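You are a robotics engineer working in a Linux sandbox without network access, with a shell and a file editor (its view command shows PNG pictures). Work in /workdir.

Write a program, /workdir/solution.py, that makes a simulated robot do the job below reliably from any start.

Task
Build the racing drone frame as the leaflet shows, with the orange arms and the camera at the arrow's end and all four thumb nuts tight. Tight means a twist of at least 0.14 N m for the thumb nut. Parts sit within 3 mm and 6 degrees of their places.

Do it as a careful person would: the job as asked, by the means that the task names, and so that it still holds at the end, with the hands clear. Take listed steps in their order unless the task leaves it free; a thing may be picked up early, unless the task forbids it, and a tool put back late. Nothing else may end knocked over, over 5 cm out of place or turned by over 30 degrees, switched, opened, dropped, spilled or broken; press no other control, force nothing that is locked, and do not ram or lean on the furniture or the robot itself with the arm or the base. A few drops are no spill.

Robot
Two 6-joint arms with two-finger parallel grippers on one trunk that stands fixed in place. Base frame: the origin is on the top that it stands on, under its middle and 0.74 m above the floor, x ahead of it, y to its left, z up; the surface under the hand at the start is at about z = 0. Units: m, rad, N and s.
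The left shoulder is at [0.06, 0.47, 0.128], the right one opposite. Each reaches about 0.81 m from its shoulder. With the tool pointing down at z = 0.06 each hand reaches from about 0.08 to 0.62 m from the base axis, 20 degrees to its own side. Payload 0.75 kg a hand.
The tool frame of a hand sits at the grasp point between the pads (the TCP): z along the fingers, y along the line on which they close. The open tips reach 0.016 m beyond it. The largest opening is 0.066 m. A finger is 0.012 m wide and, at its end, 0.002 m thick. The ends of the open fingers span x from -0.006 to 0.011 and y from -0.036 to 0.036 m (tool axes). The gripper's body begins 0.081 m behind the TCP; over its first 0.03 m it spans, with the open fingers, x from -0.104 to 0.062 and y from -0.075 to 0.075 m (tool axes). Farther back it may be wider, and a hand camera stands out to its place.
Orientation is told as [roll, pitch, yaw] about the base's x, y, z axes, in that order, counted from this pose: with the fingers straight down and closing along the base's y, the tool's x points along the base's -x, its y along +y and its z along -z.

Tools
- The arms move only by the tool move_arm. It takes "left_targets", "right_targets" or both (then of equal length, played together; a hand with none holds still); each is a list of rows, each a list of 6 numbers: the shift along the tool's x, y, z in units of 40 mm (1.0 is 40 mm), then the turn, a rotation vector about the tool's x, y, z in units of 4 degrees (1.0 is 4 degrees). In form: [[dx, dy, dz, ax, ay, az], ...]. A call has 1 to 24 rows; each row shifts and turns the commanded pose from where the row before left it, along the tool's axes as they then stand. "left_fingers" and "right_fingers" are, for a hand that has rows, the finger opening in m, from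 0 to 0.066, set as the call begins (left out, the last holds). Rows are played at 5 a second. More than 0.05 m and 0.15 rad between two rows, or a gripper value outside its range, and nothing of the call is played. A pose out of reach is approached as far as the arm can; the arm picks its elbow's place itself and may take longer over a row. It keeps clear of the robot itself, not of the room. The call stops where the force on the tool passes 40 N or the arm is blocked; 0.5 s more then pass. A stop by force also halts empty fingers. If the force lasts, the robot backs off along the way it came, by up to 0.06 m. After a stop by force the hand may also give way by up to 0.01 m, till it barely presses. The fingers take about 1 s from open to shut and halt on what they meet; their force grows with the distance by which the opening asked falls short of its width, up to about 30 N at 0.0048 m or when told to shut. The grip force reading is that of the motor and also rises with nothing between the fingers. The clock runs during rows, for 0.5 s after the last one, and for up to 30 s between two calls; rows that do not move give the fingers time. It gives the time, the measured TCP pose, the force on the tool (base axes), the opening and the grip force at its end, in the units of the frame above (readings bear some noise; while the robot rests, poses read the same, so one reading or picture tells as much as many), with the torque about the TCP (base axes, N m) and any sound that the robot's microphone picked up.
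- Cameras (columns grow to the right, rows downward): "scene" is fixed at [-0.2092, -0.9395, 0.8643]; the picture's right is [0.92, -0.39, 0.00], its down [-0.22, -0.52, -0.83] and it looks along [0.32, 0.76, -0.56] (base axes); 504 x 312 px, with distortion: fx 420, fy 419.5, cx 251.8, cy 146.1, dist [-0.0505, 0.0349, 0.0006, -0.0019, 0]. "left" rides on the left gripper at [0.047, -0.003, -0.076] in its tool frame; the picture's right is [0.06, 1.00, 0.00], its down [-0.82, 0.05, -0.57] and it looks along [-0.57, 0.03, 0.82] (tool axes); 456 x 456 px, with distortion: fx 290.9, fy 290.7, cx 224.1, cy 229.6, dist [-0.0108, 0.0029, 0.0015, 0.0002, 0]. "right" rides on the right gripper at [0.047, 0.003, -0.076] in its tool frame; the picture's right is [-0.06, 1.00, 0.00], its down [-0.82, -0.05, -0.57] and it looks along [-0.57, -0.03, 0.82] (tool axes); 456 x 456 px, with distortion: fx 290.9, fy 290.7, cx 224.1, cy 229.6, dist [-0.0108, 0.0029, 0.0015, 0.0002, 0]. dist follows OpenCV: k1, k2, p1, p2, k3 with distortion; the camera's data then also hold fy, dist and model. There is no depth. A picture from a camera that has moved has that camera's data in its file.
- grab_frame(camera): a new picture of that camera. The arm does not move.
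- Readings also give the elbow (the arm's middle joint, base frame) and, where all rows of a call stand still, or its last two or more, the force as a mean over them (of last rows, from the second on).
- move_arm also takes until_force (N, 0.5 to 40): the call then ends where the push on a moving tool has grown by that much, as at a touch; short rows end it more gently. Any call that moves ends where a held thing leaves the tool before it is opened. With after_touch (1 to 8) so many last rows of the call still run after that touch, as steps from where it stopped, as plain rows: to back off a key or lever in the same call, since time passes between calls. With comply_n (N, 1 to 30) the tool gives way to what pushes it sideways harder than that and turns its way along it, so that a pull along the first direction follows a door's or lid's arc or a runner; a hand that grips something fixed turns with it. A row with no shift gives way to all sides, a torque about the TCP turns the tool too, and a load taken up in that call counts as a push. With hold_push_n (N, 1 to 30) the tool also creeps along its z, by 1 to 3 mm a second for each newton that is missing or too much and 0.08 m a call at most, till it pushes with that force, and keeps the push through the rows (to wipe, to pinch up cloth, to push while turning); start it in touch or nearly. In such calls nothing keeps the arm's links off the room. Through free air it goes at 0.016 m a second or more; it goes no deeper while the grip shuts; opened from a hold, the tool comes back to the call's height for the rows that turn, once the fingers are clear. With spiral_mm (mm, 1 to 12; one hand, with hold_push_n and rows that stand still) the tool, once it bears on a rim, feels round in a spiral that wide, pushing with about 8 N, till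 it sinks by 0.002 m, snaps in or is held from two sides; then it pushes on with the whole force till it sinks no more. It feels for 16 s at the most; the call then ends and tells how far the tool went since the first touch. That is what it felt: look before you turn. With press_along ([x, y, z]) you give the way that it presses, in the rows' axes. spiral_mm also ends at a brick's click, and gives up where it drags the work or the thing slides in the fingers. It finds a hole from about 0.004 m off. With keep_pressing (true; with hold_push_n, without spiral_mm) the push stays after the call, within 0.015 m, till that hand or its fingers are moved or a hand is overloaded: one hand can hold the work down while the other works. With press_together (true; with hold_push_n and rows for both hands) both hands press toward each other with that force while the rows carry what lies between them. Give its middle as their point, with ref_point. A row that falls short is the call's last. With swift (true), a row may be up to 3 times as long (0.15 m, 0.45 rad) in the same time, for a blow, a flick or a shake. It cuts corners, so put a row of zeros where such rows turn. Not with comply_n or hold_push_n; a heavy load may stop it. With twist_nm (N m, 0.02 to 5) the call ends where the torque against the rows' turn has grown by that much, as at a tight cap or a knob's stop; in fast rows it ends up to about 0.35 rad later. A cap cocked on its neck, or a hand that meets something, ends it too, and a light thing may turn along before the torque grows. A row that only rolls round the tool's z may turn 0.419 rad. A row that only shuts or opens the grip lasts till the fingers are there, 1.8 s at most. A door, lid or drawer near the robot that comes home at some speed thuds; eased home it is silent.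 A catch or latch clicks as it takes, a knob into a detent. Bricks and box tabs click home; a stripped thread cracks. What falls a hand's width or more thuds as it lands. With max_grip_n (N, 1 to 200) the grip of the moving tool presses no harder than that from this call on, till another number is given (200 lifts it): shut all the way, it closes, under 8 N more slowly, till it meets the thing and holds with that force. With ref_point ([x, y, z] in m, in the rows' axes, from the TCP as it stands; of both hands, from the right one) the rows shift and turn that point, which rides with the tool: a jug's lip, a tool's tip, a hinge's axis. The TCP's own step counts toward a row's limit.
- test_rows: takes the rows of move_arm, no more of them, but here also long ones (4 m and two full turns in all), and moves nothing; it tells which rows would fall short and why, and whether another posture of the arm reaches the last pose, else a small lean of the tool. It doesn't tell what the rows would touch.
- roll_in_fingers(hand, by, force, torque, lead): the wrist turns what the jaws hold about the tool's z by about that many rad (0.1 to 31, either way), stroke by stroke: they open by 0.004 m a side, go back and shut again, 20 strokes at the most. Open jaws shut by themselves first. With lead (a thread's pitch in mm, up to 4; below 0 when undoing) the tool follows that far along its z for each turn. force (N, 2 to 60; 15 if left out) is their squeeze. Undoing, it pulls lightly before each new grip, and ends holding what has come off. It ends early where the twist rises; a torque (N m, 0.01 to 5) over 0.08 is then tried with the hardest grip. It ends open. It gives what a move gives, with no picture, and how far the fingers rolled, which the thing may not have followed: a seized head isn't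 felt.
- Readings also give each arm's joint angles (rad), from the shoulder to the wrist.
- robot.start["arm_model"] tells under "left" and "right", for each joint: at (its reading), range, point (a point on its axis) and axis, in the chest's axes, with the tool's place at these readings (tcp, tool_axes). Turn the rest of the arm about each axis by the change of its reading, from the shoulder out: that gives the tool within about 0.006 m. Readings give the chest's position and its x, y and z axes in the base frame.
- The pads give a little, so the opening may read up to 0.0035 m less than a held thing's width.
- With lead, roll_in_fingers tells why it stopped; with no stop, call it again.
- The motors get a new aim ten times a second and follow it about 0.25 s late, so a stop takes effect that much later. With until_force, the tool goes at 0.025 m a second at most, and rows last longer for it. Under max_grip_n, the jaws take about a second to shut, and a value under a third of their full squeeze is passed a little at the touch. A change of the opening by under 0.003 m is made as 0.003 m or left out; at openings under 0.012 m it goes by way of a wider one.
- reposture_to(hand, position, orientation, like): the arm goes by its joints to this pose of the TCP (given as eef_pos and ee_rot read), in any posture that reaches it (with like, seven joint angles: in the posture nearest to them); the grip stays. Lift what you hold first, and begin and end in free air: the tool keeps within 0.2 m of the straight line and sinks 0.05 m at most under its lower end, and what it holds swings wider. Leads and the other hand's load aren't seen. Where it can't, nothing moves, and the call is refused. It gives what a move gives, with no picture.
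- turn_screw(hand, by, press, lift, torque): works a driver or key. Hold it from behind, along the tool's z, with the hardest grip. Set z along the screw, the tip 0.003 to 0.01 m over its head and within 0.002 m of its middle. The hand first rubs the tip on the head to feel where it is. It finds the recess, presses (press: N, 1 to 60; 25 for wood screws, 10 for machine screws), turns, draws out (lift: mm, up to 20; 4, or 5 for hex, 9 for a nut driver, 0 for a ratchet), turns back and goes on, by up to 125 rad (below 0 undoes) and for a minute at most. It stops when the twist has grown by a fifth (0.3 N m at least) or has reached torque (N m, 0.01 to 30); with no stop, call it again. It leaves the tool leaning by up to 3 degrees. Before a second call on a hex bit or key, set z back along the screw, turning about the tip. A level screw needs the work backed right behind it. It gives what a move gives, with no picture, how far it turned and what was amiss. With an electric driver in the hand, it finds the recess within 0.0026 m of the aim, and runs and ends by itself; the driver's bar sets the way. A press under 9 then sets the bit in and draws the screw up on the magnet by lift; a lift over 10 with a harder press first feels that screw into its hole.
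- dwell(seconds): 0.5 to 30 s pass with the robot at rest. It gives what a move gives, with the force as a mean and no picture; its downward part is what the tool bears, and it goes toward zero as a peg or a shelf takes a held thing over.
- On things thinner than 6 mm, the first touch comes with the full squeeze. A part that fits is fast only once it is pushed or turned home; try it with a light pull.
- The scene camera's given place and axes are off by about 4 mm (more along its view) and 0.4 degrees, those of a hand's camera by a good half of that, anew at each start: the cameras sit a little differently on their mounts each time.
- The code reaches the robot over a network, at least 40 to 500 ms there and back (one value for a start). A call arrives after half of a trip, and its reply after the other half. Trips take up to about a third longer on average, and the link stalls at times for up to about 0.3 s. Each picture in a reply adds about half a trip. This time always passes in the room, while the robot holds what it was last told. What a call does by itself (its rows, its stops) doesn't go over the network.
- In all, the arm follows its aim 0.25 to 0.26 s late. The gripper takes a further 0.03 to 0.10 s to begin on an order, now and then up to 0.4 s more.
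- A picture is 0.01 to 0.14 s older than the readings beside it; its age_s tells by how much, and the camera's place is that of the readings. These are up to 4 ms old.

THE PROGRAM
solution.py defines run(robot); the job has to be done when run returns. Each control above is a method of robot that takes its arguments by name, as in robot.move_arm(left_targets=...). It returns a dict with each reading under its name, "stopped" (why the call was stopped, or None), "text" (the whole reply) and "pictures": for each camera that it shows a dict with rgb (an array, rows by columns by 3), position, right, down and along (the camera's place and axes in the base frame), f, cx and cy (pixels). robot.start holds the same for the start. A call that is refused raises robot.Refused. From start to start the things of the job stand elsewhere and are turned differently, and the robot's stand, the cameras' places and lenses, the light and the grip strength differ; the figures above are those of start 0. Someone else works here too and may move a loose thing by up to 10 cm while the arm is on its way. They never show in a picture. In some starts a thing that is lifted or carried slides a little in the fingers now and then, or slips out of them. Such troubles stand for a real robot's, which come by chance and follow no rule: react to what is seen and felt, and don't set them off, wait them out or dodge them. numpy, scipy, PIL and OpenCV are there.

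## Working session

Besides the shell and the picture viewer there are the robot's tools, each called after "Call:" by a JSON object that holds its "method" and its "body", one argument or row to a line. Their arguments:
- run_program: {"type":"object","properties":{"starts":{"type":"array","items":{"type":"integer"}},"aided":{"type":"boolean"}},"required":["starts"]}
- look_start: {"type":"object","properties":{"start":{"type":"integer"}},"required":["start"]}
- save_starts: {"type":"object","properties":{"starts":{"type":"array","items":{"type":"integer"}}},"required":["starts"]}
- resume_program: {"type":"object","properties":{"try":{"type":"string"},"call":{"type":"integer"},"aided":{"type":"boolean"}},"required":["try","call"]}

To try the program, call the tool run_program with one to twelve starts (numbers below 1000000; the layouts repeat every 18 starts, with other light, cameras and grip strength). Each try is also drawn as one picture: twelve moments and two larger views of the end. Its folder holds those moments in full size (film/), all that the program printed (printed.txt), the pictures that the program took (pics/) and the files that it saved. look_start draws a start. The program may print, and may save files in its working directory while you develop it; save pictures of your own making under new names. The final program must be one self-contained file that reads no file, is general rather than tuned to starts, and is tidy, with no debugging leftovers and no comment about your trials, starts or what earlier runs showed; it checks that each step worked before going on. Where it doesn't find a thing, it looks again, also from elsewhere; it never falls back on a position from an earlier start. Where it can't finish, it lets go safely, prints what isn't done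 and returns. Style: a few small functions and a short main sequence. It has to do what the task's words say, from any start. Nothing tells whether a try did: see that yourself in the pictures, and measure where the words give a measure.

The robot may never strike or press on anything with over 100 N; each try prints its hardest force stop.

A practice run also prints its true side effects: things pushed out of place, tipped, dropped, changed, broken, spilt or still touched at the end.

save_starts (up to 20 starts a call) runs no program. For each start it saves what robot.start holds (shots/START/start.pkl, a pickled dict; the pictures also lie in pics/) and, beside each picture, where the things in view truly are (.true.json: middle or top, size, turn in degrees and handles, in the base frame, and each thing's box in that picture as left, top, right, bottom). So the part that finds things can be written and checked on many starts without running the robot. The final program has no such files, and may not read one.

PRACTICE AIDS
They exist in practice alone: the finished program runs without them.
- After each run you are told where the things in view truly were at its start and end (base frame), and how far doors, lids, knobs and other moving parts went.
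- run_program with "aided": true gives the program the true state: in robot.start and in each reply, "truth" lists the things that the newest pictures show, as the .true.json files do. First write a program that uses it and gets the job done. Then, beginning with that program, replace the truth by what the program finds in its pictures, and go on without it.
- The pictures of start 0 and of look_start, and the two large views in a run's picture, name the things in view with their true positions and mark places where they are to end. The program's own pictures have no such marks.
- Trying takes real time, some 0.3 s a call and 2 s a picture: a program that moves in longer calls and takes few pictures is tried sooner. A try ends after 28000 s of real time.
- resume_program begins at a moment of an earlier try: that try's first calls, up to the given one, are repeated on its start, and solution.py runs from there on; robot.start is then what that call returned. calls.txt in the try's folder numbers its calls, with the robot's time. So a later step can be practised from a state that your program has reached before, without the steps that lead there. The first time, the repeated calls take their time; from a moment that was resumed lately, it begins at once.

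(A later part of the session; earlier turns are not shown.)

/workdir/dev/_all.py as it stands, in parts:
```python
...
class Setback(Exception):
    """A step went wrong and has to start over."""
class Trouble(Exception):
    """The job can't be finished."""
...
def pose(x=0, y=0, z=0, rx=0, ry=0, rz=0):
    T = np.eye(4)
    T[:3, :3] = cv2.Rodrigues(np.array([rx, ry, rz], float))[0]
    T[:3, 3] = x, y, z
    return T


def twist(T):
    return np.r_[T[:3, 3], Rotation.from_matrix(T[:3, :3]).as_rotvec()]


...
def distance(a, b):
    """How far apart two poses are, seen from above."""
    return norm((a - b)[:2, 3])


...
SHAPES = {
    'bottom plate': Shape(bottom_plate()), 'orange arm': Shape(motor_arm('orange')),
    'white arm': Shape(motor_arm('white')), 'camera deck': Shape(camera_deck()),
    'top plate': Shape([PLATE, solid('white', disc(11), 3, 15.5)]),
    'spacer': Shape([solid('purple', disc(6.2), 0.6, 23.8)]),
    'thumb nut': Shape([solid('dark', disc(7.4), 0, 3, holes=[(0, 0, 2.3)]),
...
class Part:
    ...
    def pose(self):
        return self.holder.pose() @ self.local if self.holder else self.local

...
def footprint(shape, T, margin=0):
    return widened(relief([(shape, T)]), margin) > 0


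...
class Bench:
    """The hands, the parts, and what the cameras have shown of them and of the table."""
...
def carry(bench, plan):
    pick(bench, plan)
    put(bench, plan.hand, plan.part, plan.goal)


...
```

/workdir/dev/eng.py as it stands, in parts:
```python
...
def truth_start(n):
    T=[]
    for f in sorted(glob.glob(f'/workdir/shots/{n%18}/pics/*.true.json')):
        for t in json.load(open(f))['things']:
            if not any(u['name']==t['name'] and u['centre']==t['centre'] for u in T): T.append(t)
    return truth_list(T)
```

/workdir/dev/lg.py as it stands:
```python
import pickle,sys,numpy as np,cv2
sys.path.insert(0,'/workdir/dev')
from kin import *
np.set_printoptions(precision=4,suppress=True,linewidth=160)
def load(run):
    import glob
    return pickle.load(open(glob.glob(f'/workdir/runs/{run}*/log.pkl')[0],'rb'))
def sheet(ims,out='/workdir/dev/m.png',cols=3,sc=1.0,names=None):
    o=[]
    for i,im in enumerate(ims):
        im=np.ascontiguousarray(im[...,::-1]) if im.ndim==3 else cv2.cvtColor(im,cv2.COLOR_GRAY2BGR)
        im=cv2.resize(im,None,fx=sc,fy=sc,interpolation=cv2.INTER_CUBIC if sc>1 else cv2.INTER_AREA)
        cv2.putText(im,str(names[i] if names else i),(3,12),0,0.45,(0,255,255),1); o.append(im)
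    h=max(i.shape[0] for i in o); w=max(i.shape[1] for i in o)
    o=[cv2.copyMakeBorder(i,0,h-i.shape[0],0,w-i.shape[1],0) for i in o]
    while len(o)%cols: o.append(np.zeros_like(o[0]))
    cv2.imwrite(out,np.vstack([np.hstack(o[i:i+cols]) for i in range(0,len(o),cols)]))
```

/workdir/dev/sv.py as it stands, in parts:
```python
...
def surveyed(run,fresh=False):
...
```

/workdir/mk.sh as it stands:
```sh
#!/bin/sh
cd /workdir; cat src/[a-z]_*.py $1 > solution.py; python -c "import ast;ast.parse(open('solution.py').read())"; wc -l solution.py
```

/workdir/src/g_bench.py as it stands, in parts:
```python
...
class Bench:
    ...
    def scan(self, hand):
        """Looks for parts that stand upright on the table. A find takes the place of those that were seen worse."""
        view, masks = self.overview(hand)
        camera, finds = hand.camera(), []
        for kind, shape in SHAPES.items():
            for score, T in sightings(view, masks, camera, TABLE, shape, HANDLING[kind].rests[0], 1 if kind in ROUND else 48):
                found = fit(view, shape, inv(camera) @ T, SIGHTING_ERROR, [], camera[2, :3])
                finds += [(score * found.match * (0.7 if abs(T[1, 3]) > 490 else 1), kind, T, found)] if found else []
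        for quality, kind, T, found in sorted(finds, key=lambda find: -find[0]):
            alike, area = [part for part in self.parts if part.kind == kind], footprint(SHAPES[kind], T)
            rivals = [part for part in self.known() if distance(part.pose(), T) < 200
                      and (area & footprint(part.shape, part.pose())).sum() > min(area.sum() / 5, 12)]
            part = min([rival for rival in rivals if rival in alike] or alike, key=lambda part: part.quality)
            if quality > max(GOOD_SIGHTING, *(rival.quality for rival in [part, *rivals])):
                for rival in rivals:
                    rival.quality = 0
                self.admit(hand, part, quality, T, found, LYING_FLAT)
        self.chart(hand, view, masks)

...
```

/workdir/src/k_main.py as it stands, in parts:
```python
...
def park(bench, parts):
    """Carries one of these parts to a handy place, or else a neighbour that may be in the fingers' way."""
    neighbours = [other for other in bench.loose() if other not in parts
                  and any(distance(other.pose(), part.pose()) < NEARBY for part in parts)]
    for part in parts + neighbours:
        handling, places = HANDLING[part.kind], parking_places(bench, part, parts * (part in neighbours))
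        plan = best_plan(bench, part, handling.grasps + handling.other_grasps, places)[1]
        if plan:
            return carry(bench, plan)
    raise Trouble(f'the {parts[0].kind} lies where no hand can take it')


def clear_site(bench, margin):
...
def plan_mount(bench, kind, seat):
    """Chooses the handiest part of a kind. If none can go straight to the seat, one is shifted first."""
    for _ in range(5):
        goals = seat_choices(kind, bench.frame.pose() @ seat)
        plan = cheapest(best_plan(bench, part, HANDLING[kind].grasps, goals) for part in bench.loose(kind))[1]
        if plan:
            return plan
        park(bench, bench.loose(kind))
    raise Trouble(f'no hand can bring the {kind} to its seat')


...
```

View /workdir/dev/m.png

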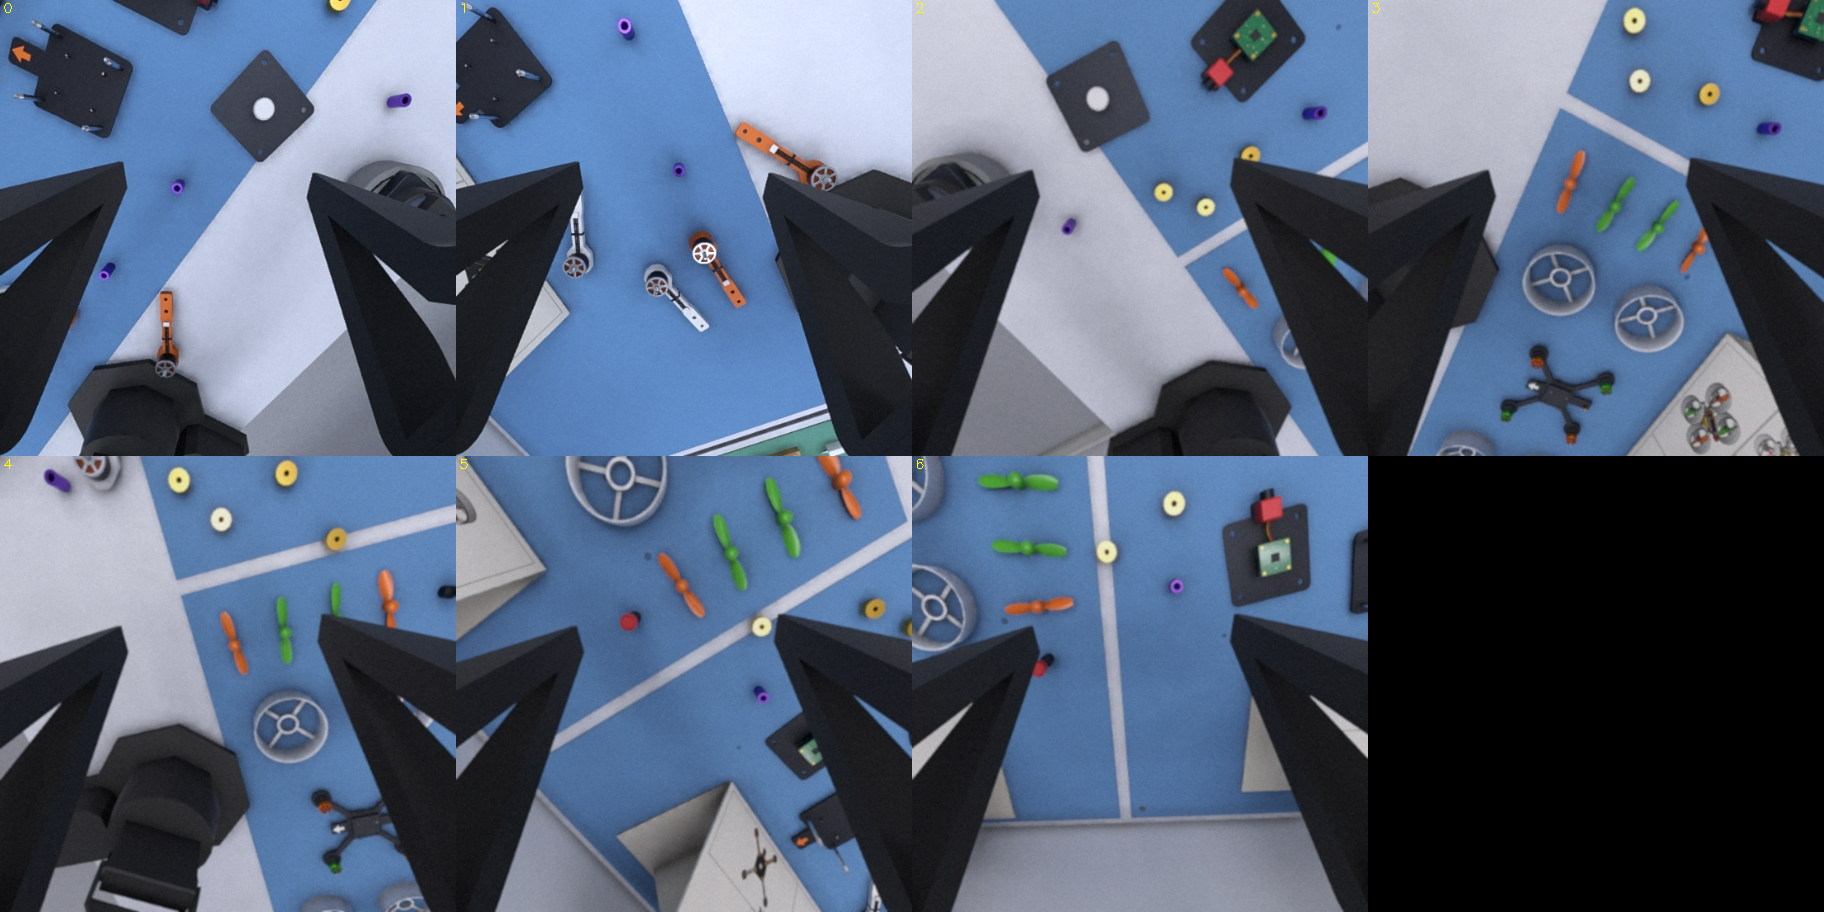

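```bash
cd /workdir/dev; export OMP_NUM_THREADS=1 OPENBLAS_NUM_THREADS=1; cat > t14.py <<'E'
from sv import *
import eng
_ad=Bench.admit; _ov=Bench.overview
def ad(s,hand,part,q,T,found,sig):
    old=(twist(part.pose())[:2].round(),round(part.quality,2)); _ad(s,hand,part,q,T,found,sig)
    if part.kind==K: print('  admit',part.at.start//6-6,old,'->',T[:2,3],part.pose()[:2,3].round(1),round(q,2))
def ov(s,hand):
    r=_ov(s,hand); print('overview',hand.side,[(p.at.start//6-6,*p.pose()[:2,3].round().astype(int).tolist(),round(float(p.quality),2)) for p in s.parts if p.kind==K]); return r
Bench.admit=ad; Bench.overview=ov
K=sys.argv[2]
b=surveyed(sys.argv[1])
E
python t14.py 021_start121 spacer
```

```text
overview left [(6, 0, 0, 0.0), (7, 0, 0, 0.0), (8, 0, 0, 0.0), (9, 0, 0, 0.0)]
overview left [(6, 0, 0, 0.0), (7, 0, 0, 0.0), (8, 0, 0, 0.0), (9, 0, 0, 0.0)]
  admit 6 (array([0., 0.]), 0) -> [231. 276.] [222.5 273.3] 0.97
  admit 7 (array([0., 0.]), 0) -> [207. 141.] [202. 135.] 0.96
overview left [(6, 211, 264, 0.97), (7, 194, 120, 0.96), (8, 0, 0, 0.0), (9, 0, 0, 0.0)]
overview left [(6, 211, 261, 0.97), (7, 192, 118, 0.96), (8, 0, 0, 0.0), (9, 0, 0, 0.0)]
  admit 8 (array([0., 0.]), 0) -> [210. 246.] [210.3 261.7] 0.95
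  admit 9 (array([0., 0.]), 0) -> [ 54. -87.] [ 47.4 -90.3] 0.88
overview left [(6, 210, 261, 0.97), (7, 191, 118, 0.96), (8, 210, 260, 0.95), (9, 46, -89, 0.88)]
  admit 8 (array([210., 260.]), 0) -> [210. 261.] [210.1 260.4] 1.0
overview right [(6, 210, 261, 0.0), (7, 191, 118, 0.96), (8, 210, 260, 1.0), (9, 46, -89, 0.88)]
overview right [(6, 216, 265, 0.0), (7, 202, 121, 0.96), (8, 216, 265, 1.0), (9, 63, -90, 0.88)]
  admit 6 (array([216., 265.]), 0) -> [ 348. -141.] [ 349.3 -137.2] 0.94
overview right [(6, 351, -136, 0.94), (7, 203, 122, 0.96), (8, 217, 265, 1.0), (9, 64, -90, 0.88)]
  admit 6 (array([ 351., -136.]), 0) -> [ 348. -135.] [ 351.5 -135.8] 1.0
overview right [(6, 356, -135, 1.0), (7, 205, 123, 0.96), (8, 218, 267, 1.0), (9, 69, -89, 0.88)]
  admit 9 (array([ 69., -89.]), np.float64(0.88)) -> [ 345. -129.] [ 355.4 -135. ] 0.95
overview right [(6, 356, -135, 1.0), (7, 205, 123, 0.96), (8, 218, 267, 1.0), (9, 355, -135, 0.95)]
```

```bash
cd /workdir; python - <<'E'
import re
p='src/g_bench.py'; s=open(p).read()
s=s.replace("area = [part for part in self.parts if part.kind == kind], footprint(SHAPES[kind], T)","area = [part for part in self.parts if part.kind == kind], footprint(SHAPES[kind], camera @ found.pose)")
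open(p,'w').write(s)
E
cd dev; export OMP_NUM_THREADS=1 OPENBLAS_NUM_THREADS=1; ls ../runs | tr '\n' ' '; cat > sa.py <<'E'
# survey accuracy over runs
from sv import *
for run in sys.argv[1:]:
    try: b=surveyed(run)
    except Exception as e: print(run,'ERR',repr(e)[:60]); continue
    n=int(run.split('start')[1]); out=[]
    left=list(b.parts)
    for k,T in truth_start(n):
        c=[p for p in left if p.kind==k and p.quality and distance(p.pose(),T)<12]
        if c: left.remove(min(c,key=lambda p:distance(p.pose(),T)))
        else: out.append(('missed',k,T[:2,3].round().tolist()))
    print(run,out,[(p.kind,p.pose()[:2,3].round().tolist(),round(float(p.quality),2)) for p in left],'minq %.2f'%min(p.quality for p in b.parts),flush=True)
E
```

```text
002_start1 003_start0 004_start2 005_start2 006_start5 007_start2 007_start20 008_start3 008_start8 009_start100 009_start101 009_start102 009_start103 009_start104 009_start105 009_start106 009_start107 009_start108 010_start5 010_start9 011_start9 012_start9 013_start9 014_start9 015_start9 016_start9 017_start9 018_start9 019_start109 019_start112 019_start113 019_start117 020_start110 020_start114 020_start116 020_start118 021_start110 021_start111 021_start114 021_start115 021_start118 021_start119 021_start120 021_start121 
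```

```bash
cd /workdir/dev; export OMP_NUM_THREADS=1 OPENBLAS_NUM_THREADS=1; (timeout 570 python sa.py $(ls ../runs | grep -E '^(021|020)') > /tmp/sa0.txt &  timeout 570 python sa.py $(ls ../runs | grep -E '^(009|019)') > /tmp/sa1.txt; wait); cat /tmp/sa0.txt /tmp/sa1.txt
```

```text
020_start110 [('missed', 'orange arm', [150.0, 212.0]), ('missed', 'orange arm', [255.0, 209.0]), ('missed', 'white arm', [345.0, 255.0])] [('orange arm', [268.0, 207.0], 0.96), ('orange arm', [162.0, 212.0], 0.95), ('white arm', [357.0, 250.0], 0.93)] minq 0.89
020_start114 [] [('thumb nut', [487.0, -163.0], 1.0)] minq 0.91
020_start116 [] [('spacer', [60.0, -88.0], 0.97)] minq 0.84
020_start118 [] [] minq 0.85
021_start110 [('missed', 'orange arm', [150.0, 212.0]), ('missed', 'orange arm', [255.0, 209.0]), ('missed', 'white arm', [345.0, 255.0])] [('orange arm', [267.0, 208.0], 0.97), ('orange arm', [162.0, 213.0], 0.94), ('white arm', [357.0, 251.0], 0.92)] minq 0.90
021_start111 [('missed', 'white arm', [360.0, 456.0])] [('white arm', [0.0, 0.0], 0.0)] minq 0.00
021_start114 [] [('thumb nut', [486.0, -162.0], 1.0)] minq 0.81
021_start115 [] [] minq 0.68
021_start118 [] [] minq 0.85
021_start119 [('missed', 'spacer', [474.0, 122.0])] [('spacer', [409.0, 76.0], 0.97)] minq 0.90
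009_start100 [] [] minq 0.87
009_start101 [] [] minq 0.86
009_start102 [] [] minq 0.89
009_start103 [] [] minq 0.81
009_start104 [] [] minq 0.84
009_start105 [('missed', 'orange arm', [387.0, 277.0])] [('orange arm', [214.0, 201.0], 0.94), ('white arm', [391.0, 274.0], 0.94)] minq 0.92
009_start106 [('missed', 'thumb nut', [79.0, -214.0])] [('thumb nut', [0.0, 0.0], 0.0)] minq 0.00
009_start107 [] [] minq 0.85
009_start108 [] [] minq 0.87
019_start109 [] [] minq 0.79
019_start112 [] [] minq 0.91
```

```bash
cd /workdir/dev; export OMP_NUM_THREADS=1 OPENBLAS_NUM_THREADS=1; (timeout 570 python sa.py 021_start121 021_start120 > /tmp/sa0.txt &  timeout 570 python sa.py 019_start113 019_start117 > /tmp/sa1.txt; wait); cat /tmp/sa0.txt /tmp/sa1.txt; cat dry.py
```

```text
021_start121 [] [] minq 0.89
021_start120 [] [] minq 0.84
019_start113 [('missed', 'orange arm', [314.0, 292.0])] [('orange arm', [152.0, 166.0], 0.96), ('white arm', [319.0, 289.0], 0.92)] minq 0.88
019_start117 [] [] minq 0.85
# dry run: perfect kinematics, oracle vision; checks the flow and planning on all layouts
from eng import *
import eng
G=eng.__dict__
def leaflet_pose(n):
    for f in sorted(glob.glob(f'/workdir/shots/{n%18}/pics/*.true.json')):
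        for t in json.load(open(f))['things']:
            if 'leaflet' in t['name']: return t
class Dry:
    class Refused(Exception): pass
    def __init__(s,n):
        s.start=pickle.load(open(f'/workdir/shots/{n}/start.pkl','rb')); s.state={k:v for k,v in s.start.items()}; s.calls=0; s.rows=0; s.b=None; s.spin={}; s.aim={}
    def move_arm(s,**k):
        side='left' if 'left_targets' in k else 'right'; h=[h for h in s.b.hands if h.side==side][0]
        T=s.aim.get(side,h.read_pose(s.state)); qa=inverse(h.shoulder,h.read_pose(s.state)); rows=np.array(k[side+'_targets'])*np.repeat([40,np.radians(4)],3); s.calls+=1; s.rows+=len(rows); stop=None
        assert 0<len(rows)<=24
        for r in rows:
            roll=norm(r[3:5])<1e-6
            assert norm(r[:3])<=50 and norm(r[3:])<=(0.419 if roll else 0.15),r
            T=T@pose(*r)
            q=inverse(h.shoulder,T); err=norm((forward(h.shoulder,q)[0]-T)[:3,3])
            qa=np.clip(qa,q-DEAD_BAND,q+DEAD_BAND)
            if err>3 or (q<h.limits[:,0]-.02).any() or (q>h.limits[:,1]+.02).any(): print('   LIMIT',side,q,err,sys._getframe(3).f_code.co_name,sys._getframe(4).f_code.co_name)
        s.aim[side]=T; T=forward(h.shoulder,qa)[0]
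        s.state[side+'_eef_pos']=T[:3,3]/1e3; s.state[side+'_ee_rot']=Rotation.from_matrix((T@inv(DOWN))[:3,:3]).as_euler('xyz')
        if side+'_fingers' in k:
            w=k[side+'_fingers']*1e3
            if w==0:
                p,g=min(((p,g) for p in s.b.known() for g in HANDLING[p.kind].grasps+HANDLING[p.kind].other_grasps),key=lambda pg:norm((pg[0].pose()@pg[1].tool-T)[:3,3])); w=g.width-1; s.cur=p
            s.state[side+'_grip_width']=w/1e3
        tq=0
        if s.state[side+'_grip_width']<0.02 and getattr(s,'cur',None) in s.b.parts and s.cur.kind=='thumb nut' and s.cur.holder is s.b.frame:
            s.spin[s.cur]=s.spin.get(s.cur,0)+rows[:,5].sum(); tq=np.clip(0.17*(s.spin[s.cur]-37),0,.28)
            if tq>0 and 'twist_nm' in k: stop='torque'; s.aim[side]=T
        s.state[side+'_torque']=-T[:3,2]*tq
        return dict(s.state,stopped=stop)
def dry(n,verbose=False):
    r=Dry(n); pics=[0]; log=[]
    Bench.measure=lambda *a,**k:1.0
    def watch(b,hand,*parts): pics[0]+=1
    Bench.watch=watch
    def survey(b):
        r.b=b
        for k,T in truth_start(n):
            if k=='leaflet': continue
            p=next(p for p in b.parts if p.kind==k and not p.quality); p.local=T; p.quality=1
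        for i,p in enumerate(p for p in b.parts if not p.quality): print('  missing',p.kind); p.local=pose(200+50*i,-420); p.quality=1
        t=leaflet_pose(n) or dict(centre=[.66,.15]); c=np.array(t['centre'][:2])*1e3
        b.mat=(TABLE[...,0]>WHITE_STRIP-130)&(TABLE[...,0]<c[0]-96)&(abs(TABLE[...,1])<500)
        b.bare=b.mat|(TABLE[...,0]<WHITE_STRIP)&(TABLE[...,0]>-100)&(abs(TABLE[...,1])<600)
        b.foreign=foreign_heights(~((TABLE[...,0]>c[0]-96)&(abs(TABLE[...,1]-c[1])<210)),TABLE[...,0]<WHITE_STRIP)
    G['survey']=survey
    def carry(b,plan):
        log.append('%s:%s'%(plan.hand.side[0],plan.part.kind[:3])); C(b,plan)
    def pick(b,plan):
        log.append(plan.hand.side[0]); P(b,plan)
    def tighten(b,hold,swing):
        c=min(c for c,h in holds(b,hold.corner,hold.motor)); log.append('|c%d%s m%d %.2f/%.1f'%(hold.corner,hold.hand.side[0],hold.motor,np.arccos(-hold.tool[2,2]),c)); TI(b,hold,swing)
    G['carry']=carry; G['pick']=pick; G['tighten']=tighten
    t0=time.process_time(); run(r)
    if verbose: return r.b
    print(n,'cpu %.0f calls %d rows %d pics %d'%(time.process_time()-t0,r.calls,r.rows,pics[0]),'site',twist(r.b.frame.pose())[[0,1,5]].round(1),' '.join(log))
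C,P,TI=carry,pick,tighten
if __name__=='__main__':
    for n in sys.argv[1:]: dry(int(n))
```

```bash
cd /workdir; python - <<'E'
p='src/k_main.py'; s=open(p).read()
s=s.replace("""            return carry(bench, plan)
    raise Trouble(f'the {parts[0].kind} lies where no hand can take it')
""","""            return carry(bench, plan)
    parts[0].quality = 0
    raise Setback(f'the {parts[0].kind} seems to lie where no hand can take it')
""")
s=s.replace("raise Trouble(f'no hand can bring the {kind} to its seat')","raise Setback(f'no hand can bring the {kind} to its seat')")
open(p,'w').write(s)
E
./mk.sh dev/wrap.py; rm -rf /tmp/src_022; cp -r src /tmp/src_022
```

```text
1723 solution.py
```

Call:
{"method": "run_program", "body": {
  "starts": [110,111,114,115,120,121],
  "aided": true
}}

```text
start 110: the program ran to its end; ended at 1425 s after 1111 calls; force stops 1, the hardest at 50 N; side effects: none; picture: runs/022_start110/film.png
truly, at the start (base frame, m): bottom plate middle [0.312, 0.039, 0.025], turned -80.0 degrees; motor arm middle [0.156, 0.245, 0.021], turned 79.0 degrees; motor arm middle [0.267, 0.177, 0.021], turned -70.0 degrees; motor arm middle [0.348, 0.221, 0.021], turned -85.0 degrees; motor arm middle [0.431, 0.23, 0.021], turned 85.0 degrees; camera deck middle [0.312, -0.088, 0.011], turned 81.0 degrees; top plate middle [0.169, -0.092, 0.008], turned 90.0 degrees; spacer middle [0.098, -0.088, 0.012], turned -154.0 degrees; spacer middle [0.262, -0.272, 0.012], turned -128.0 degrees; spacer middle [0.289, -0.183, 0.012], turned 26.0 degrees; spacer middle [0.403, -0.055, 0.012], turned -128.0 degrees; thumb nut middle [0.318, -0.273, 0.007], turned -83.0 degrees; thumb nut middle [0.205, -0.27, 0.007], turned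 -75.0 degrees; thumb nut middle [0.362, -0.185, 0.007], turned -93.0 degrees; thumb nut middle [0.474, -0.228, 0.007], turned -97.0 degrees; video antenna middle [0.43, -0.435, 0.023], turned -90.0 degrees
truly, at the end (base frame, m): bottom plate middle [0.206, 0.008, 0.025], turned -92.0 degrees; motor arm middle [0.164, -0.047, 0.023], turned -136.0 degrees; motor arm middle [0.167, 0.065, 0.023], turned 134.0 degrees; motor arm middle [0.279, 0.062, 0.023], turned 44.0 degrees; motor arm middle [0.275, -0.051, 0.023], turned -47.0 degrees; camera deck middle [0.212, 0.007, 0.024], turned -92.0 degrees; top plate middle [0.222, 0.008, 0.048], turned 88.0 degrees; spacer middle [0.189, -0.024, 0.028], turned 176.0 degrees; thumb nut middle [0.19, 0.04, 0.049], turned -30.0 degrees; thumb nut middle [0.189, -0.024, 0.049], turned 170.0 degrees; thumb nut middle [0.254, 0.038, 0.049], turned 138.0 degrees; thumb nut middle [0.253, -0.026, 0.049], turned 10.0 degrees; push-on propeller middle [0.253, -0.435, 0.008], turned -95.0 degrees; propeller duct middle [0.236, -0.55, 0.013], turned -90.0 degrees; push-on propeller middle [0.195, -0.435, 0.008], turned -84.0 degrees; push-on propeller middle [0.311, -0.435, 0.008], turned -98.0 degrees
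Trying again: stopped in row 1 (right hand): the force on the tool passed its limit at 50 N (the readings are from after the stop); the commanded pose is now the measured one.
The frame is built and its four thumb nuts are tight.
calls 1111 pics 233 real 3065 cpu 167

start 111: the program ran to its end; ended at 737 s after 371 calls; force stops 0; side effects: none; picture: runs/022_start111/film.png
truly, at the start (base frame, m): bottom plate middle [0.366, 0.285, 0.025], turned -103.0 degrees; motor arm middle [0.153, 0.32, 0.021], turned 93.0 degrees; motor arm middle [0.282, 0.429, 0.021], turned -93.0 degrees; motor arm middle [0.357, 0.422, 0.021], turned -95.0 degrees; motor arm middle [0.417, 0.477, 0.021], turned 93.0 degrees; camera deck middle [0.248, 0.164, 0.011], turned 95.0 degrees; top plate middle [0.4, 0.12, 0.008], turned 140.0 degrees; spacer middle [0.225, 0.017, 0.012], turned 144.0 degrees; spacer middle [0.275, -0.141, 0.012], turned -39.0 degrees; spacer middle [0.111, 0.077, 0.012], turned -76.0 degrees; spacer middle [0.142, -0.043, 0.012], turned -72.0 degrees; thumb nut middle [0.227, -0.057, 0.007], turned -79.0 degrees; thumb nut middle [0.346, -0.154, 0.007], turned -89.0 degrees; thumb nut middle [0.469, -0.027, 0.007], turned -107.0 degrees; thumb nut middle [0.36, 0.023, 0.007], turned -97.0 degrees; ducted drone frame middle [0.365, -0.535, 0.016], turned -90.0 degrees
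truly, at the end (base frame, m): bottom plate middle [0.263, 0.102, 0.046], turned -62.0 degrees; motor arm middle [0.199, 0.13, 0.035], turned 167.0 degrees; motor arm middle [0.251, 0.032, 0.044], turned -108.0 degrees; motor arm middle [0.297, 0.188, 0.038], turned 77.0 degrees; motor arm middle [0.382, 0.243, 0.021], turned -1.0 degrees; camera deck middle [0.248, 0.164, 0.011], turned 95.0 degrees; top plate middle [0.4, 0.12, 0.008], turned 140.0 degrees; spacer middle [0.248, 0.07, 0.012], turned 89.0 degrees; spacer middle [0.111, 0.077, 0.012], turned -76.0 degrees; spacer middle [0.142, -0.043, 0.012], turned -72.0 degrees; thumb nut middle [0.469, -0.027, 0.007], turned -107.0 degrees; thumb nut middle [0.36, 0.023, 0.007], turned -97.0 degrees; ducted drone frame middle [0.365, -0.535, 0.016], turned -90.0 degrees; propeller duct middle [0.286, -0.35, 0.013], turned -90.0 degrees; propeller duct middle [0.414, -0.35, 0.013], turned -90.0 degrees; push-on propeller middle [0.245, -0.235, 0.008], turned -84.0 degrees
Trying again: the bottom plate is not where it should be.
Giving up: the bottom plate is not to be found. Not done: fit the white arm, fit the camera deck, fit the spacer, fit the spacer, fit the spacer, fit the spacer, fit the top plate, fit the thumb nut, slide the frame back, fit the thumb nut, slide the frame back, fit the thumb nut, slide the frame back, fit the thumb nut, slide the frame back, tighten the first nut, tighten the next nut, tighten the next nut, tighten the next nut.
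calls 371 pics 117 real 1049 cpu 277

start 114: the program ran to its end; ended at 1524 s after 1186 calls; force stops 0; side effects: none; picture: runs/022_start114/film.png
truly, at the start (base frame, m): bottom plate middle [0.373, 0.173, 0.025], turned 14.0 degrees; motor arm middle [0.226, 0.241, 0.021], turned 72.0 degrees; motor arm middle [0.317, 0.365, 0.021], turned -74.0 degrees; motor arm middle [0.397, 0.377, 0.021], turned -100.0 degrees; motor arm middle [0.469, 0.336, 0.021], turned 77.0 degrees; camera deck middle [0.415, -0.065, 0.011], turned -7.0 degrees; top plate middle [0.191, 0.014, 0.008], turned 41.0 degrees; spacer middle [0.308, -0.157, 0.012], turned -19.0 degrees; spacer middle [0.3, 0.001, 0.012], turned 83.0 degrees; spacer middle [0.491, -0.032, 0.012], turned -21.0 degrees; spacer middle [0.371, -0.22, 0.012], turned 160.0 degrees; thumb nut middle [0.269, -0.192, 0.007], turned 46.0 degrees; thumb nut middle [0.326, -0.202, 0.007], turned -82.0 degrees; thumb nut middle [0.489, -0.165, 0.007], turned -117.0 degrees; thumb nut middle [0.317, -0.081, 0.007], turned -51.0 degrees; push-on propeller middle [0.361, -0.335, 0.008], turned -98.0 degrees
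truly, at the end (base frame, m): bottom plate middle [0.202, -0.017, 0.025], turned -5.0 degrees; motor arm middle [0.143, -0.052, 0.023], turned -140.0 degrees; motor arm middle [0.255, -0.062, 0.023], turned -50.0 degrees; motor arm middle [0.152, 0.059, 0.023], turned 131.0 degrees; motor arm middle [0.264, 0.05, 0.023], turned 41.0 degrees; camera deck middle [0.203, -0.01, 0.024], turned -5.0 degrees; top plate middle [0.204, -0.001, 0.048], turned 85.0 degrees; spacer middle [0.169, -0.03, 0.028], turned -66.0 degrees; spacer middle [0.174, 0.033, 0.028], turned 172.0 degrees; thumb nut middle [0.233, -0.036, 0.049], turned -85.0 degrees; thumb nut middle [0.169, -0.031, 0.049], turned -82.0 degrees; thumb nut middle [0.238, 0.028, 0.049], turned -12.0 degrees; thumb nut middle [0.174, 0.033, 0.049], turned -148.0 degrees; propeller duct middle [0.286, -0.45, 0.013], turned -90.0 degrees; push-on propeller middle [0.245, -0.335, 0.008], turned -84.0 degrees; push-on propeller middle [0.303, -0.335, 0.008], turned -95.0 degrees
Trying again: the thumb nut is not where it should be.
Trying again: the thumb nut is not where it should be.
The frame is built and its four thumb nuts are tight.
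calls 1186 pics 265 real 3285 cpu 191

start 115: the program ran to its end; ended at 1466 s after 1125 calls; force stops 0; side effects: none; picture: runs/022_start115/film.png
truly, at the start (base frame, m): bottom plate middle [0.155, 0.257, 0.025], turned 89.0 degrees; motor arm middle [0.261, 0.386, 0.021], turned 88.0 degrees; motor arm middle [0.332, 0.396, 0.021], turned -95.0 degrees; motor arm middle [0.395, 0.483, 0.021], turned -81.0 degrees; motor arm middle [0.431, 0.342, 0.021], turned 117.0 degrees; camera deck middle [0.368, 0.049, 0.011], turned -119.0 degrees; top plate middle [0.295, 0.197, 0.008], turned -66.0 degrees; spacer middle [0.411, -0.083, 0.012], turned -161.0 degrees; spacer middle [0.407, 0.198, 0.012], turned 142.0 degrees; spacer middle [0.513, -0.054, 0.012], turned -48.0 degrees; spacer middle [0.507, -0.109, 0.012], turned -135.0 degrees; thumb nut middle [0.152, -0.039, 0.007], turned -95.0 degrees; thumb nut middle [0.26, -0.136, 0.007], turned -69.0 degrees; thumb nut middle [0.244, -0.094, 0.007], turned -75.0 degrees; thumb nut middle [0.375, -0.082, 0.007], turned 6.0 degrees; ducted drone frame middle [0.365, -0.535, 0.016], turned -90.0 degrees
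truly, at the end (base frame, m): bottom plate middle [0.254, 0.003, 0.025], turned 14.0 degrees; motor arm middle [0.318, -0.023, 0.023], turned -31.0 degrees; motor arm middle [0.208, -0.049, 0.023], turned -122.0 degrees; motor arm middle [0.181, 0.058, 0.023], turned 151.0 degrees; motor arm middle [0.291, 0.086, 0.023], turned 60.0 degrees; camera deck middle [0.252, 0.01, 0.024], turned 14.0 degrees; top plate middle [0.25, 0.018, 0.048], turned 104.0 degrees; spacer middle [0.227, -0.02, 0.028], turned -96.0 degrees; spacer middle [0.212, 0.041, 0.028], turned -120.0 degrees; thumb nut middle [0.226, -0.021, 0.049], turned -119.0 degrees; thumb nut middle [0.289, -0.005, 0.049], turned 148.0 degrees; thumb nut middle [0.273, 0.057, 0.049], turned 60.0 degrees; thumb nut middle [0.211, 0.042, 0.049], turned 61.0 degrees; propeller duct middle [0.286, -0.35, 0.013], turned -90.0 degrees; ducted drone frame middle [0.365, -0.535, 0.016], turned -90.0 degrees; push-on propeller middle [0.245, -0.235, 0.008], turned -84.0 degrees
The frame is built and its four thumb nuts are tight.
calls 1125 pics 229 real 3249 cpu 171

start 120: the program ran to its end; ended at 1420 s after 1121 calls; force stops 0; side effects: none; picture: runs/022_start120/film.png
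truly, at the start (base frame, m): bottom plate middle [0.307, 0.092, 0.025], turned 35.0 degrees; motor arm middle [0.135, 0.289, 0.021], turned 119.0 degrees; motor arm middle [0.237, 0.332, 0.021], turned -84.0 degrees; motor arm middle [0.339, 0.339, 0.021], turned -89.0 degrees; motor arm middle [0.411, 0.32, 0.021], turned 81.0 degrees; camera deck middle [0.299, -0.095, 0.011], turned -92.0 degrees; top plate middle [0.175, -0.035, 0.008], turned 9.0 degrees; spacer middle [0.434, 0.15, 0.012], turned 58.0 degrees; spacer middle [0.417, -0.053, 0.012], turned 119.0 degrees; spacer middle [0.516, -0.314, 0.012], turned -137.0 degrees; spacer middle [0.212, -0.143, 0.012], turned -28.0 degrees; thumb nut middle [0.288, -0.309, 0.007], turned 8.0 degrees; thumb nut middle [0.165, -0.276, 0.007], turned -133.0 degrees; thumb nut middle [0.281, -0.203, 0.007], turned -116.0 degrees; thumb nut middle [0.376, -0.183, 0.007], turned 122.0 degrees; racing frame leaflet middle [0.562, 0.049, 0.133], turned -89.0 degrees
truly, at the end (base frame, m): bottom plate middle [0.215, 0.005, 0.025], turned -5.0 degrees; motor arm middle [0.155, -0.029, 0.023], turned -141.0 degrees; motor arm middle [0.268, -0.04, 0.023], turned -50.0 degrees; motor arm middle [0.165, 0.082, 0.023], turned 130.0 degrees; motor arm middle [0.277, 0.071, 0.023], turned 40.0 degrees; camera deck middle [0.216, 0.012, 0.024], turned -5.0 degrees; top plate middle [0.216, 0.021, 0.048], turned -5.0 degrees; spacer middle [0.187, 0.056, 0.028], turned 85.0 degrees; spacer middle [0.182, -0.008, 0.028], turned 174.0 degrees; spacer middle [0.246, -0.013, 0.028], turned 153.0 degrees; spacer middle [0.251, 0.05, 0.028], turned -51.0 degrees; thumb nut middle [0.182, -0.008, 0.049], turned 148.0 degrees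; thumb nut middle [0.246, -0.014, 0.049], turned 170.0 degrees; thumb nut middle [0.187, 0.056, 0.049], turned 80.0 degrees; thumb nut middle [0.251, 0.05, 0.049], turned 18.0 degrees; propeller duct middle [0.236, -0.5, 0.013], turned -90.0 degrees
Trying again: the spacer is not where it should be.
The frame is built and its four thumb nuts are tight.
calls 1121 pics 232 real 3076 cpu 159

start 121: the program ran to its end; ended at 1440 s after 1185 calls; force stops 0; side effects: none; picture: runs/022_start121/film.png
truly, at the start (base frame, m): bottom plate middle [0.363, 0.095, 0.025], turned 99.0 degrees; motor arm middle [0.109, 0.305, 0.021], turned 124.0 degrees; motor arm middle [0.233, 0.409, 0.021], turned -85.0 degrees; motor arm middle [0.299, 0.425, 0.021], turned -78.0 degrees; motor arm middle [0.364, 0.274, 0.021], turned 62.0 degrees; camera deck middle [0.324, -0.041, 0.011], turned -78.0 degrees; top plate middle [0.179, 0.001, 0.008], turned -10.0 degrees; spacer middle [0.207, 0.123, 0.012], turned -115.0 degrees; spacer middle [0.355, -0.136, 0.012], turned 103.0 degrees; spacer middle [0.069, -0.089, 0.012], turned -72.0 degrees; spacer middle [0.222, 0.267, 0.012], turned -119.0 degrees; thumb nut middle [0.212, -0.16, 0.007], turned -4.0 degrees; thumb nut middle [0.182, -0.117, 0.007], turned -140.0 degrees; thumb nut middle [0.281, -0.138, 0.007], turned -55.0 degrees; thumb nut middle [0.319, -0.205, 0.007], turned -35.0 degrees; video antenna middle [0.43, -0.285, 0.023], turned -90.0 degrees
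truly, at the end (base frame, m): bottom plate middle [0.228, 0.011, 0.025], turned 75.0 degrees; motor arm middle [0.254, -0.054, 0.023], turned -58.0 degrees; motor arm middle [0.282, 0.055, 0.023], turned 30.0 degrees; motor arm middle [0.145, -0.026, 0.023], turned -149.0 degrees; motor arm middle [0.173, 0.083, 0.023], turned 120.0 degrees; camera deck middle [0.222, 0.012, 0.024], turned 75.0 degrees; top plate middle [0.213, 0.014, 0.048], turned -105.0 degrees; spacer middle [0.19, 0.054, 0.028], turned 8.0 degrees; spacer middle [0.252, 0.037, 0.028], turned 97.0 degrees; thumb nut middle [0.252, 0.037, 0.049], turned 158.0 degrees; thumb nut middle [0.174, -0.008, 0.049], turned -81.0 degrees; thumb nut middle [0.19, 0.054, 0.049], turned 104.0 degrees; thumb nut middle [0.236, -0.024, 0.049], turned -48.0 degrees; propeller duct middle [0.236, -0.4, 0.013], turned -90.0 degrees; ducted drone frame middle [0.315, -0.585, 0.016], turned -90.0 degrees; propeller duct middle [0.364, -0.4, 0.013], turned -90.0 degrees
Trying again: the fingers do not get around the motor.
Trying again: the fingers do not get around the motor.
Trying again: the fingers do not get around the motor.
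The frame is built and its four thumb nuts are tight.
calls 1185 pics 242 real 3131 cpu 175
```

```bash
cd /workdir; cat dev/ev.py | head -30; grep -v "scan" runs/022_start111/events.txt | grep -n -E "pick|!|park|seek|let_go|STOP|SURP" | cut -c1-220 | head -40
```

```text
# replays a run's trace with the present vision and filter code
from eng import *
import eng,functools,collections
G=eng.__dict__
@functools.lru_cache(None)
def frame_shape(n): return Shape(bottom_plate()+[s for k,seat in STEPS[4:4+n] for s in placed(SHAPES[k].solids,seat)])
class Fake:
    def __init__(s,st): s.start=st
def replay(run,lo=0,hi=10**6,show=None,verbose=False):
    st,L=load(run); TR=pickle.load(open(f'/workdir/runs/{run}/trace.pkl','rb')); r=Fake(st); b=Bench(r)
    O={p.at.start:p for p in b.parts}; O.update({h.side:h for h in b.hands}); O[None]=None; out=[]; seat=None; M={}; sur=[]
    _m,_l=Bench.measure,Belief.loosen
    def measure(s,hand,view,part,*a,**k): M[part]=m=_m(s,hand,view,part,*a,**k); M['view']=view; return m
    def loosen(s,m,*a,**k):
        if sys._getframe(1).f_code.co_name=='absorb': sur.append(m.kind)
        _l(s,m,*a,**k)
    Bench.measure,Belief.loosen=measure,loosen
    def sync(s):
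        b.belief.covariance=s['cov'].copy()
        for k,v in s['hands'].items(): O[k].offset,O[k].drift,O[k].mount,O[k].joints=(x.copy() for x in v)
        for k,(h,local,q) in s['parts'].items(): O[k].holder,O[k].local,O[k].quality=O[h],local.copy(),q; O[k].play=ON_BOLT if O[k] in b.fitted else HELD if h else ON_TABLE
    started=False
    for n,ids,what,*a in TR:
        if n>hi: break
        for p in b.parts:
            if p.kind.endswith('arm') and p.at.start not in ids and p not in b.fitted: b.fitted.append(p); p.quality=1; p.place(b.frame,STEPS[len(b.fitted)-1][1],(0.25, 0.25, 0.2, 0.004, 0.004, 0.02)); p.play=ON_BOLT
        b.parts=[p for p in b.parts if p.at.start in ids or p in b.fitted]; b.frame.shape=frame_shape(len(STEPS)+1-len(b.parts))
        if what=='mount': seat=a[1]
        if what=='take': O[a[0]].take(L[n-1][2]); continue
        if not started:
1:  29 seek left (174.1 -0.3 186.6|0.01 -2.90 -0.02) lost: [white arm#4] found: []
2:  31 seek left (173.1 -4.9 180.3|2.13 -2.06 0.25) lost: [white arm#4] found: []
3:  34 seek left (169.6 1.0 193.3|-2.11 -2.06 -0.28) lost: [white arm#4] found: []
4:  37 seek left (179.9 58.9 246.5|1.89 -2.25 0.26) lost: [white arm#4] found: []
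5:  40 seek right (183.9 -58.4 246.4|-1.90 -2.26 -0.24) lost: [white arm#4] found: []
6:  43 seek left (201.2 241.5 251.5|0.50 -2.85 0.06) lost: [white arm#4] found: []
7:  46 seek right (200.7 -240.1 248.4|-0.50 -2.84 -0.05) lost: [white arm#4] found: []
8:  49 seek left (202.4 239.6 248.2|2.28 -1.90 0.30) lost: [white arm#4] found: []
9:  52 seek right (202.6 -239.7 246.6|-2.29 -1.92 -0.29) lost: [white arm#4] found: []
10:  55 seek left (363.2 180.4 246.9|-0.98 -2.71 -0.14) lost: [white arm#4] found: []
11:  58 seek right (361.4 -178.8 248.2|0.98 -2.71 0.13) lost: [white arm#4] found: []
12:  61 seek left (362.2 183.6 251.1|1.00 -2.73 0.12) lost: [white arm#4] found: []
13:  64 seek right (362.2 -181.8 247.4|-0.99 -2.73 -0.12) lost: [white arm#4] found: []
14:  67 seek left (380.0 272.8 250.5|-2.26 -1.90 -0.31) lost: [white arm#4] found: []
15:  70 seek right (379.2 -271.5 247.4|2.26 -1.89 0.30) lost: [white arm#4] found: []
16:  73 seek left (379.8 272.3 250.2|-0.50 -2.84 -0.07) lost: [] found: [[white arm#4 (355.4 461.3 0.9|-0.03 -0.03 -1.65) 0.911]]
19:  73 > park  [spacer#8 thumb nut#14]
20:  73 > pick  plan(spacer#8 left at (224.2 22.3 0.0|-0.00 0.00 0.09) grasp (0.0 0.0 27.0|0.00 3.14 0.00) goal (245.0 75.0 0.0|0.00 0.00 0.00))
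27:  86 > let_go  left spacer#8 None (245.0 75.0 0.0|0.00 0.00 0.00) [2.4  2.4  0.2  0.   0.   0.04]
29:  89 > park  [thumb nut#14]
30:  89 > pick  plan(thumb nut#14 right at (225.8 -52.4 0.0|-0.00 -0.00 0.07) grasp (0.0 0.0 20.5|0.00 3.14 0.00) goal (220.0 -125.0 0.0|0.00 0.00 0.00))
37: 106 > let_go  right thumb nut#14 None (220.0 -125.0 0.0|0.00 0.00 0.00) [2.4  2.4  0.2  0.   0.   0.04]
39: 109 > pick  plan(bottom plate#0 left at (378.5 287.7 0.6|-0.00 0.00 2.92) grasp (32.0 32.0 40.0|-2.90 1.20 0.00) goal (240.0 -15.0 0.0|0.00 0.00 3.14))
46: 124 > let_go  left bottom plate#0 None (240.0 -15.0 0.0|0.00 0.00 3.14) [2.4  2.4  0.2  0.   0.   0.04]
49: 127 > pick  plan(orange arm#1 left at (280.4 467.5 1.1|-0.04 -0.03 -1.62) grasp (29.0 0.0 17.5|0.00 3.14 0.00) goal (209.4 -49.0 4.1|0.00 -0.00 -2.35))
72: 154 > let_go  left orange arm#1 bottom plate#0 (32.0 32.0 4.0|0.00 -0.00 0.79) [1.   0.6  1.   0.02 0.03 0.03]
75: 157 > park  [orange arm#2]
76: 157 > pick  plan(orange arm#2 left at (151.8 291.6 1.2|0.04 -0.04 1.64) grasp (32.0 0.0 17.5|-3.14 0.00 0.00) goal (195.0 275.0 1.0|0.00 -0.04 0.00))
83: 170 > let_go  left orange arm#2 None (195.0 275.0 1.0|0.00 -0.04 0.00) [2.4  2.4  0.2  0.   0.   0.04]
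85: 173 > pick  plan(orange arm#2 left at (194.1 275.1 1.1|0.00 -0.04 0.00) grasp (29.0 0.0 17.5|0.00 3.14 0.00) goal (207.5 14.9 4.6|0.00 0.00 2.37))
107: 204 > let_go  left orange arm#2 bottom plate#0 (32.0 -32.0 4.0|0.00 0.00 -0.79) [1.   0.6  1.   0.02 0.03 0.03]
110: 207 > pick  plan(white arm#4 left at (354.9 461.2 0.7|-0.04 -0.03 -1.65) grasp (29.0 0.0 17.5|0.00 3.14 0.00) goal (271.4 16.1 4.7|0.00 0.00 0.80))
129: 240      SURPRISE white arm#4
133: 240 > let_go  left white arm#4 bottom plate#0 (-32.0 -32.0 4.0|-0.00 -0.00 -2.36) [1.   0.6  1.   0.02 0.03 0.03]
136: 243 > park  [white arm#3]
137: 243 > pick  plan(white arm#3 left at (413.8 450.1 0.5|0.04 -0.03 1.62) grasp (32.0 0.0 17.5|-3.14 0.00 0.00) goal (395.0 400.0 1.0|0.01 -0.04 0.79))
144: 258 > let_go  left white arm#3 None (395.0 400.0 1.0|0.01 -0.04 0.79) [2.4  2.4  0.2  0.   0.   0.04]
146: 261 > park  [white arm#3]
147: 261 > pick  plan(white arm#3 left at (391.3 397.4 1.0|0.02 -0.04 0.79) grasp (32.0 0.0 17.5|-3.14 0.00 0.00) goal (345.0 275.0 1.0|0.00 -0.04 0.00))
154: 277 > let_go  left white arm#3 None (345.0 275.0 1.0|0.00 -0.04 0.00) [2.4  2.4  0.2  0.   0.   0.04]
```

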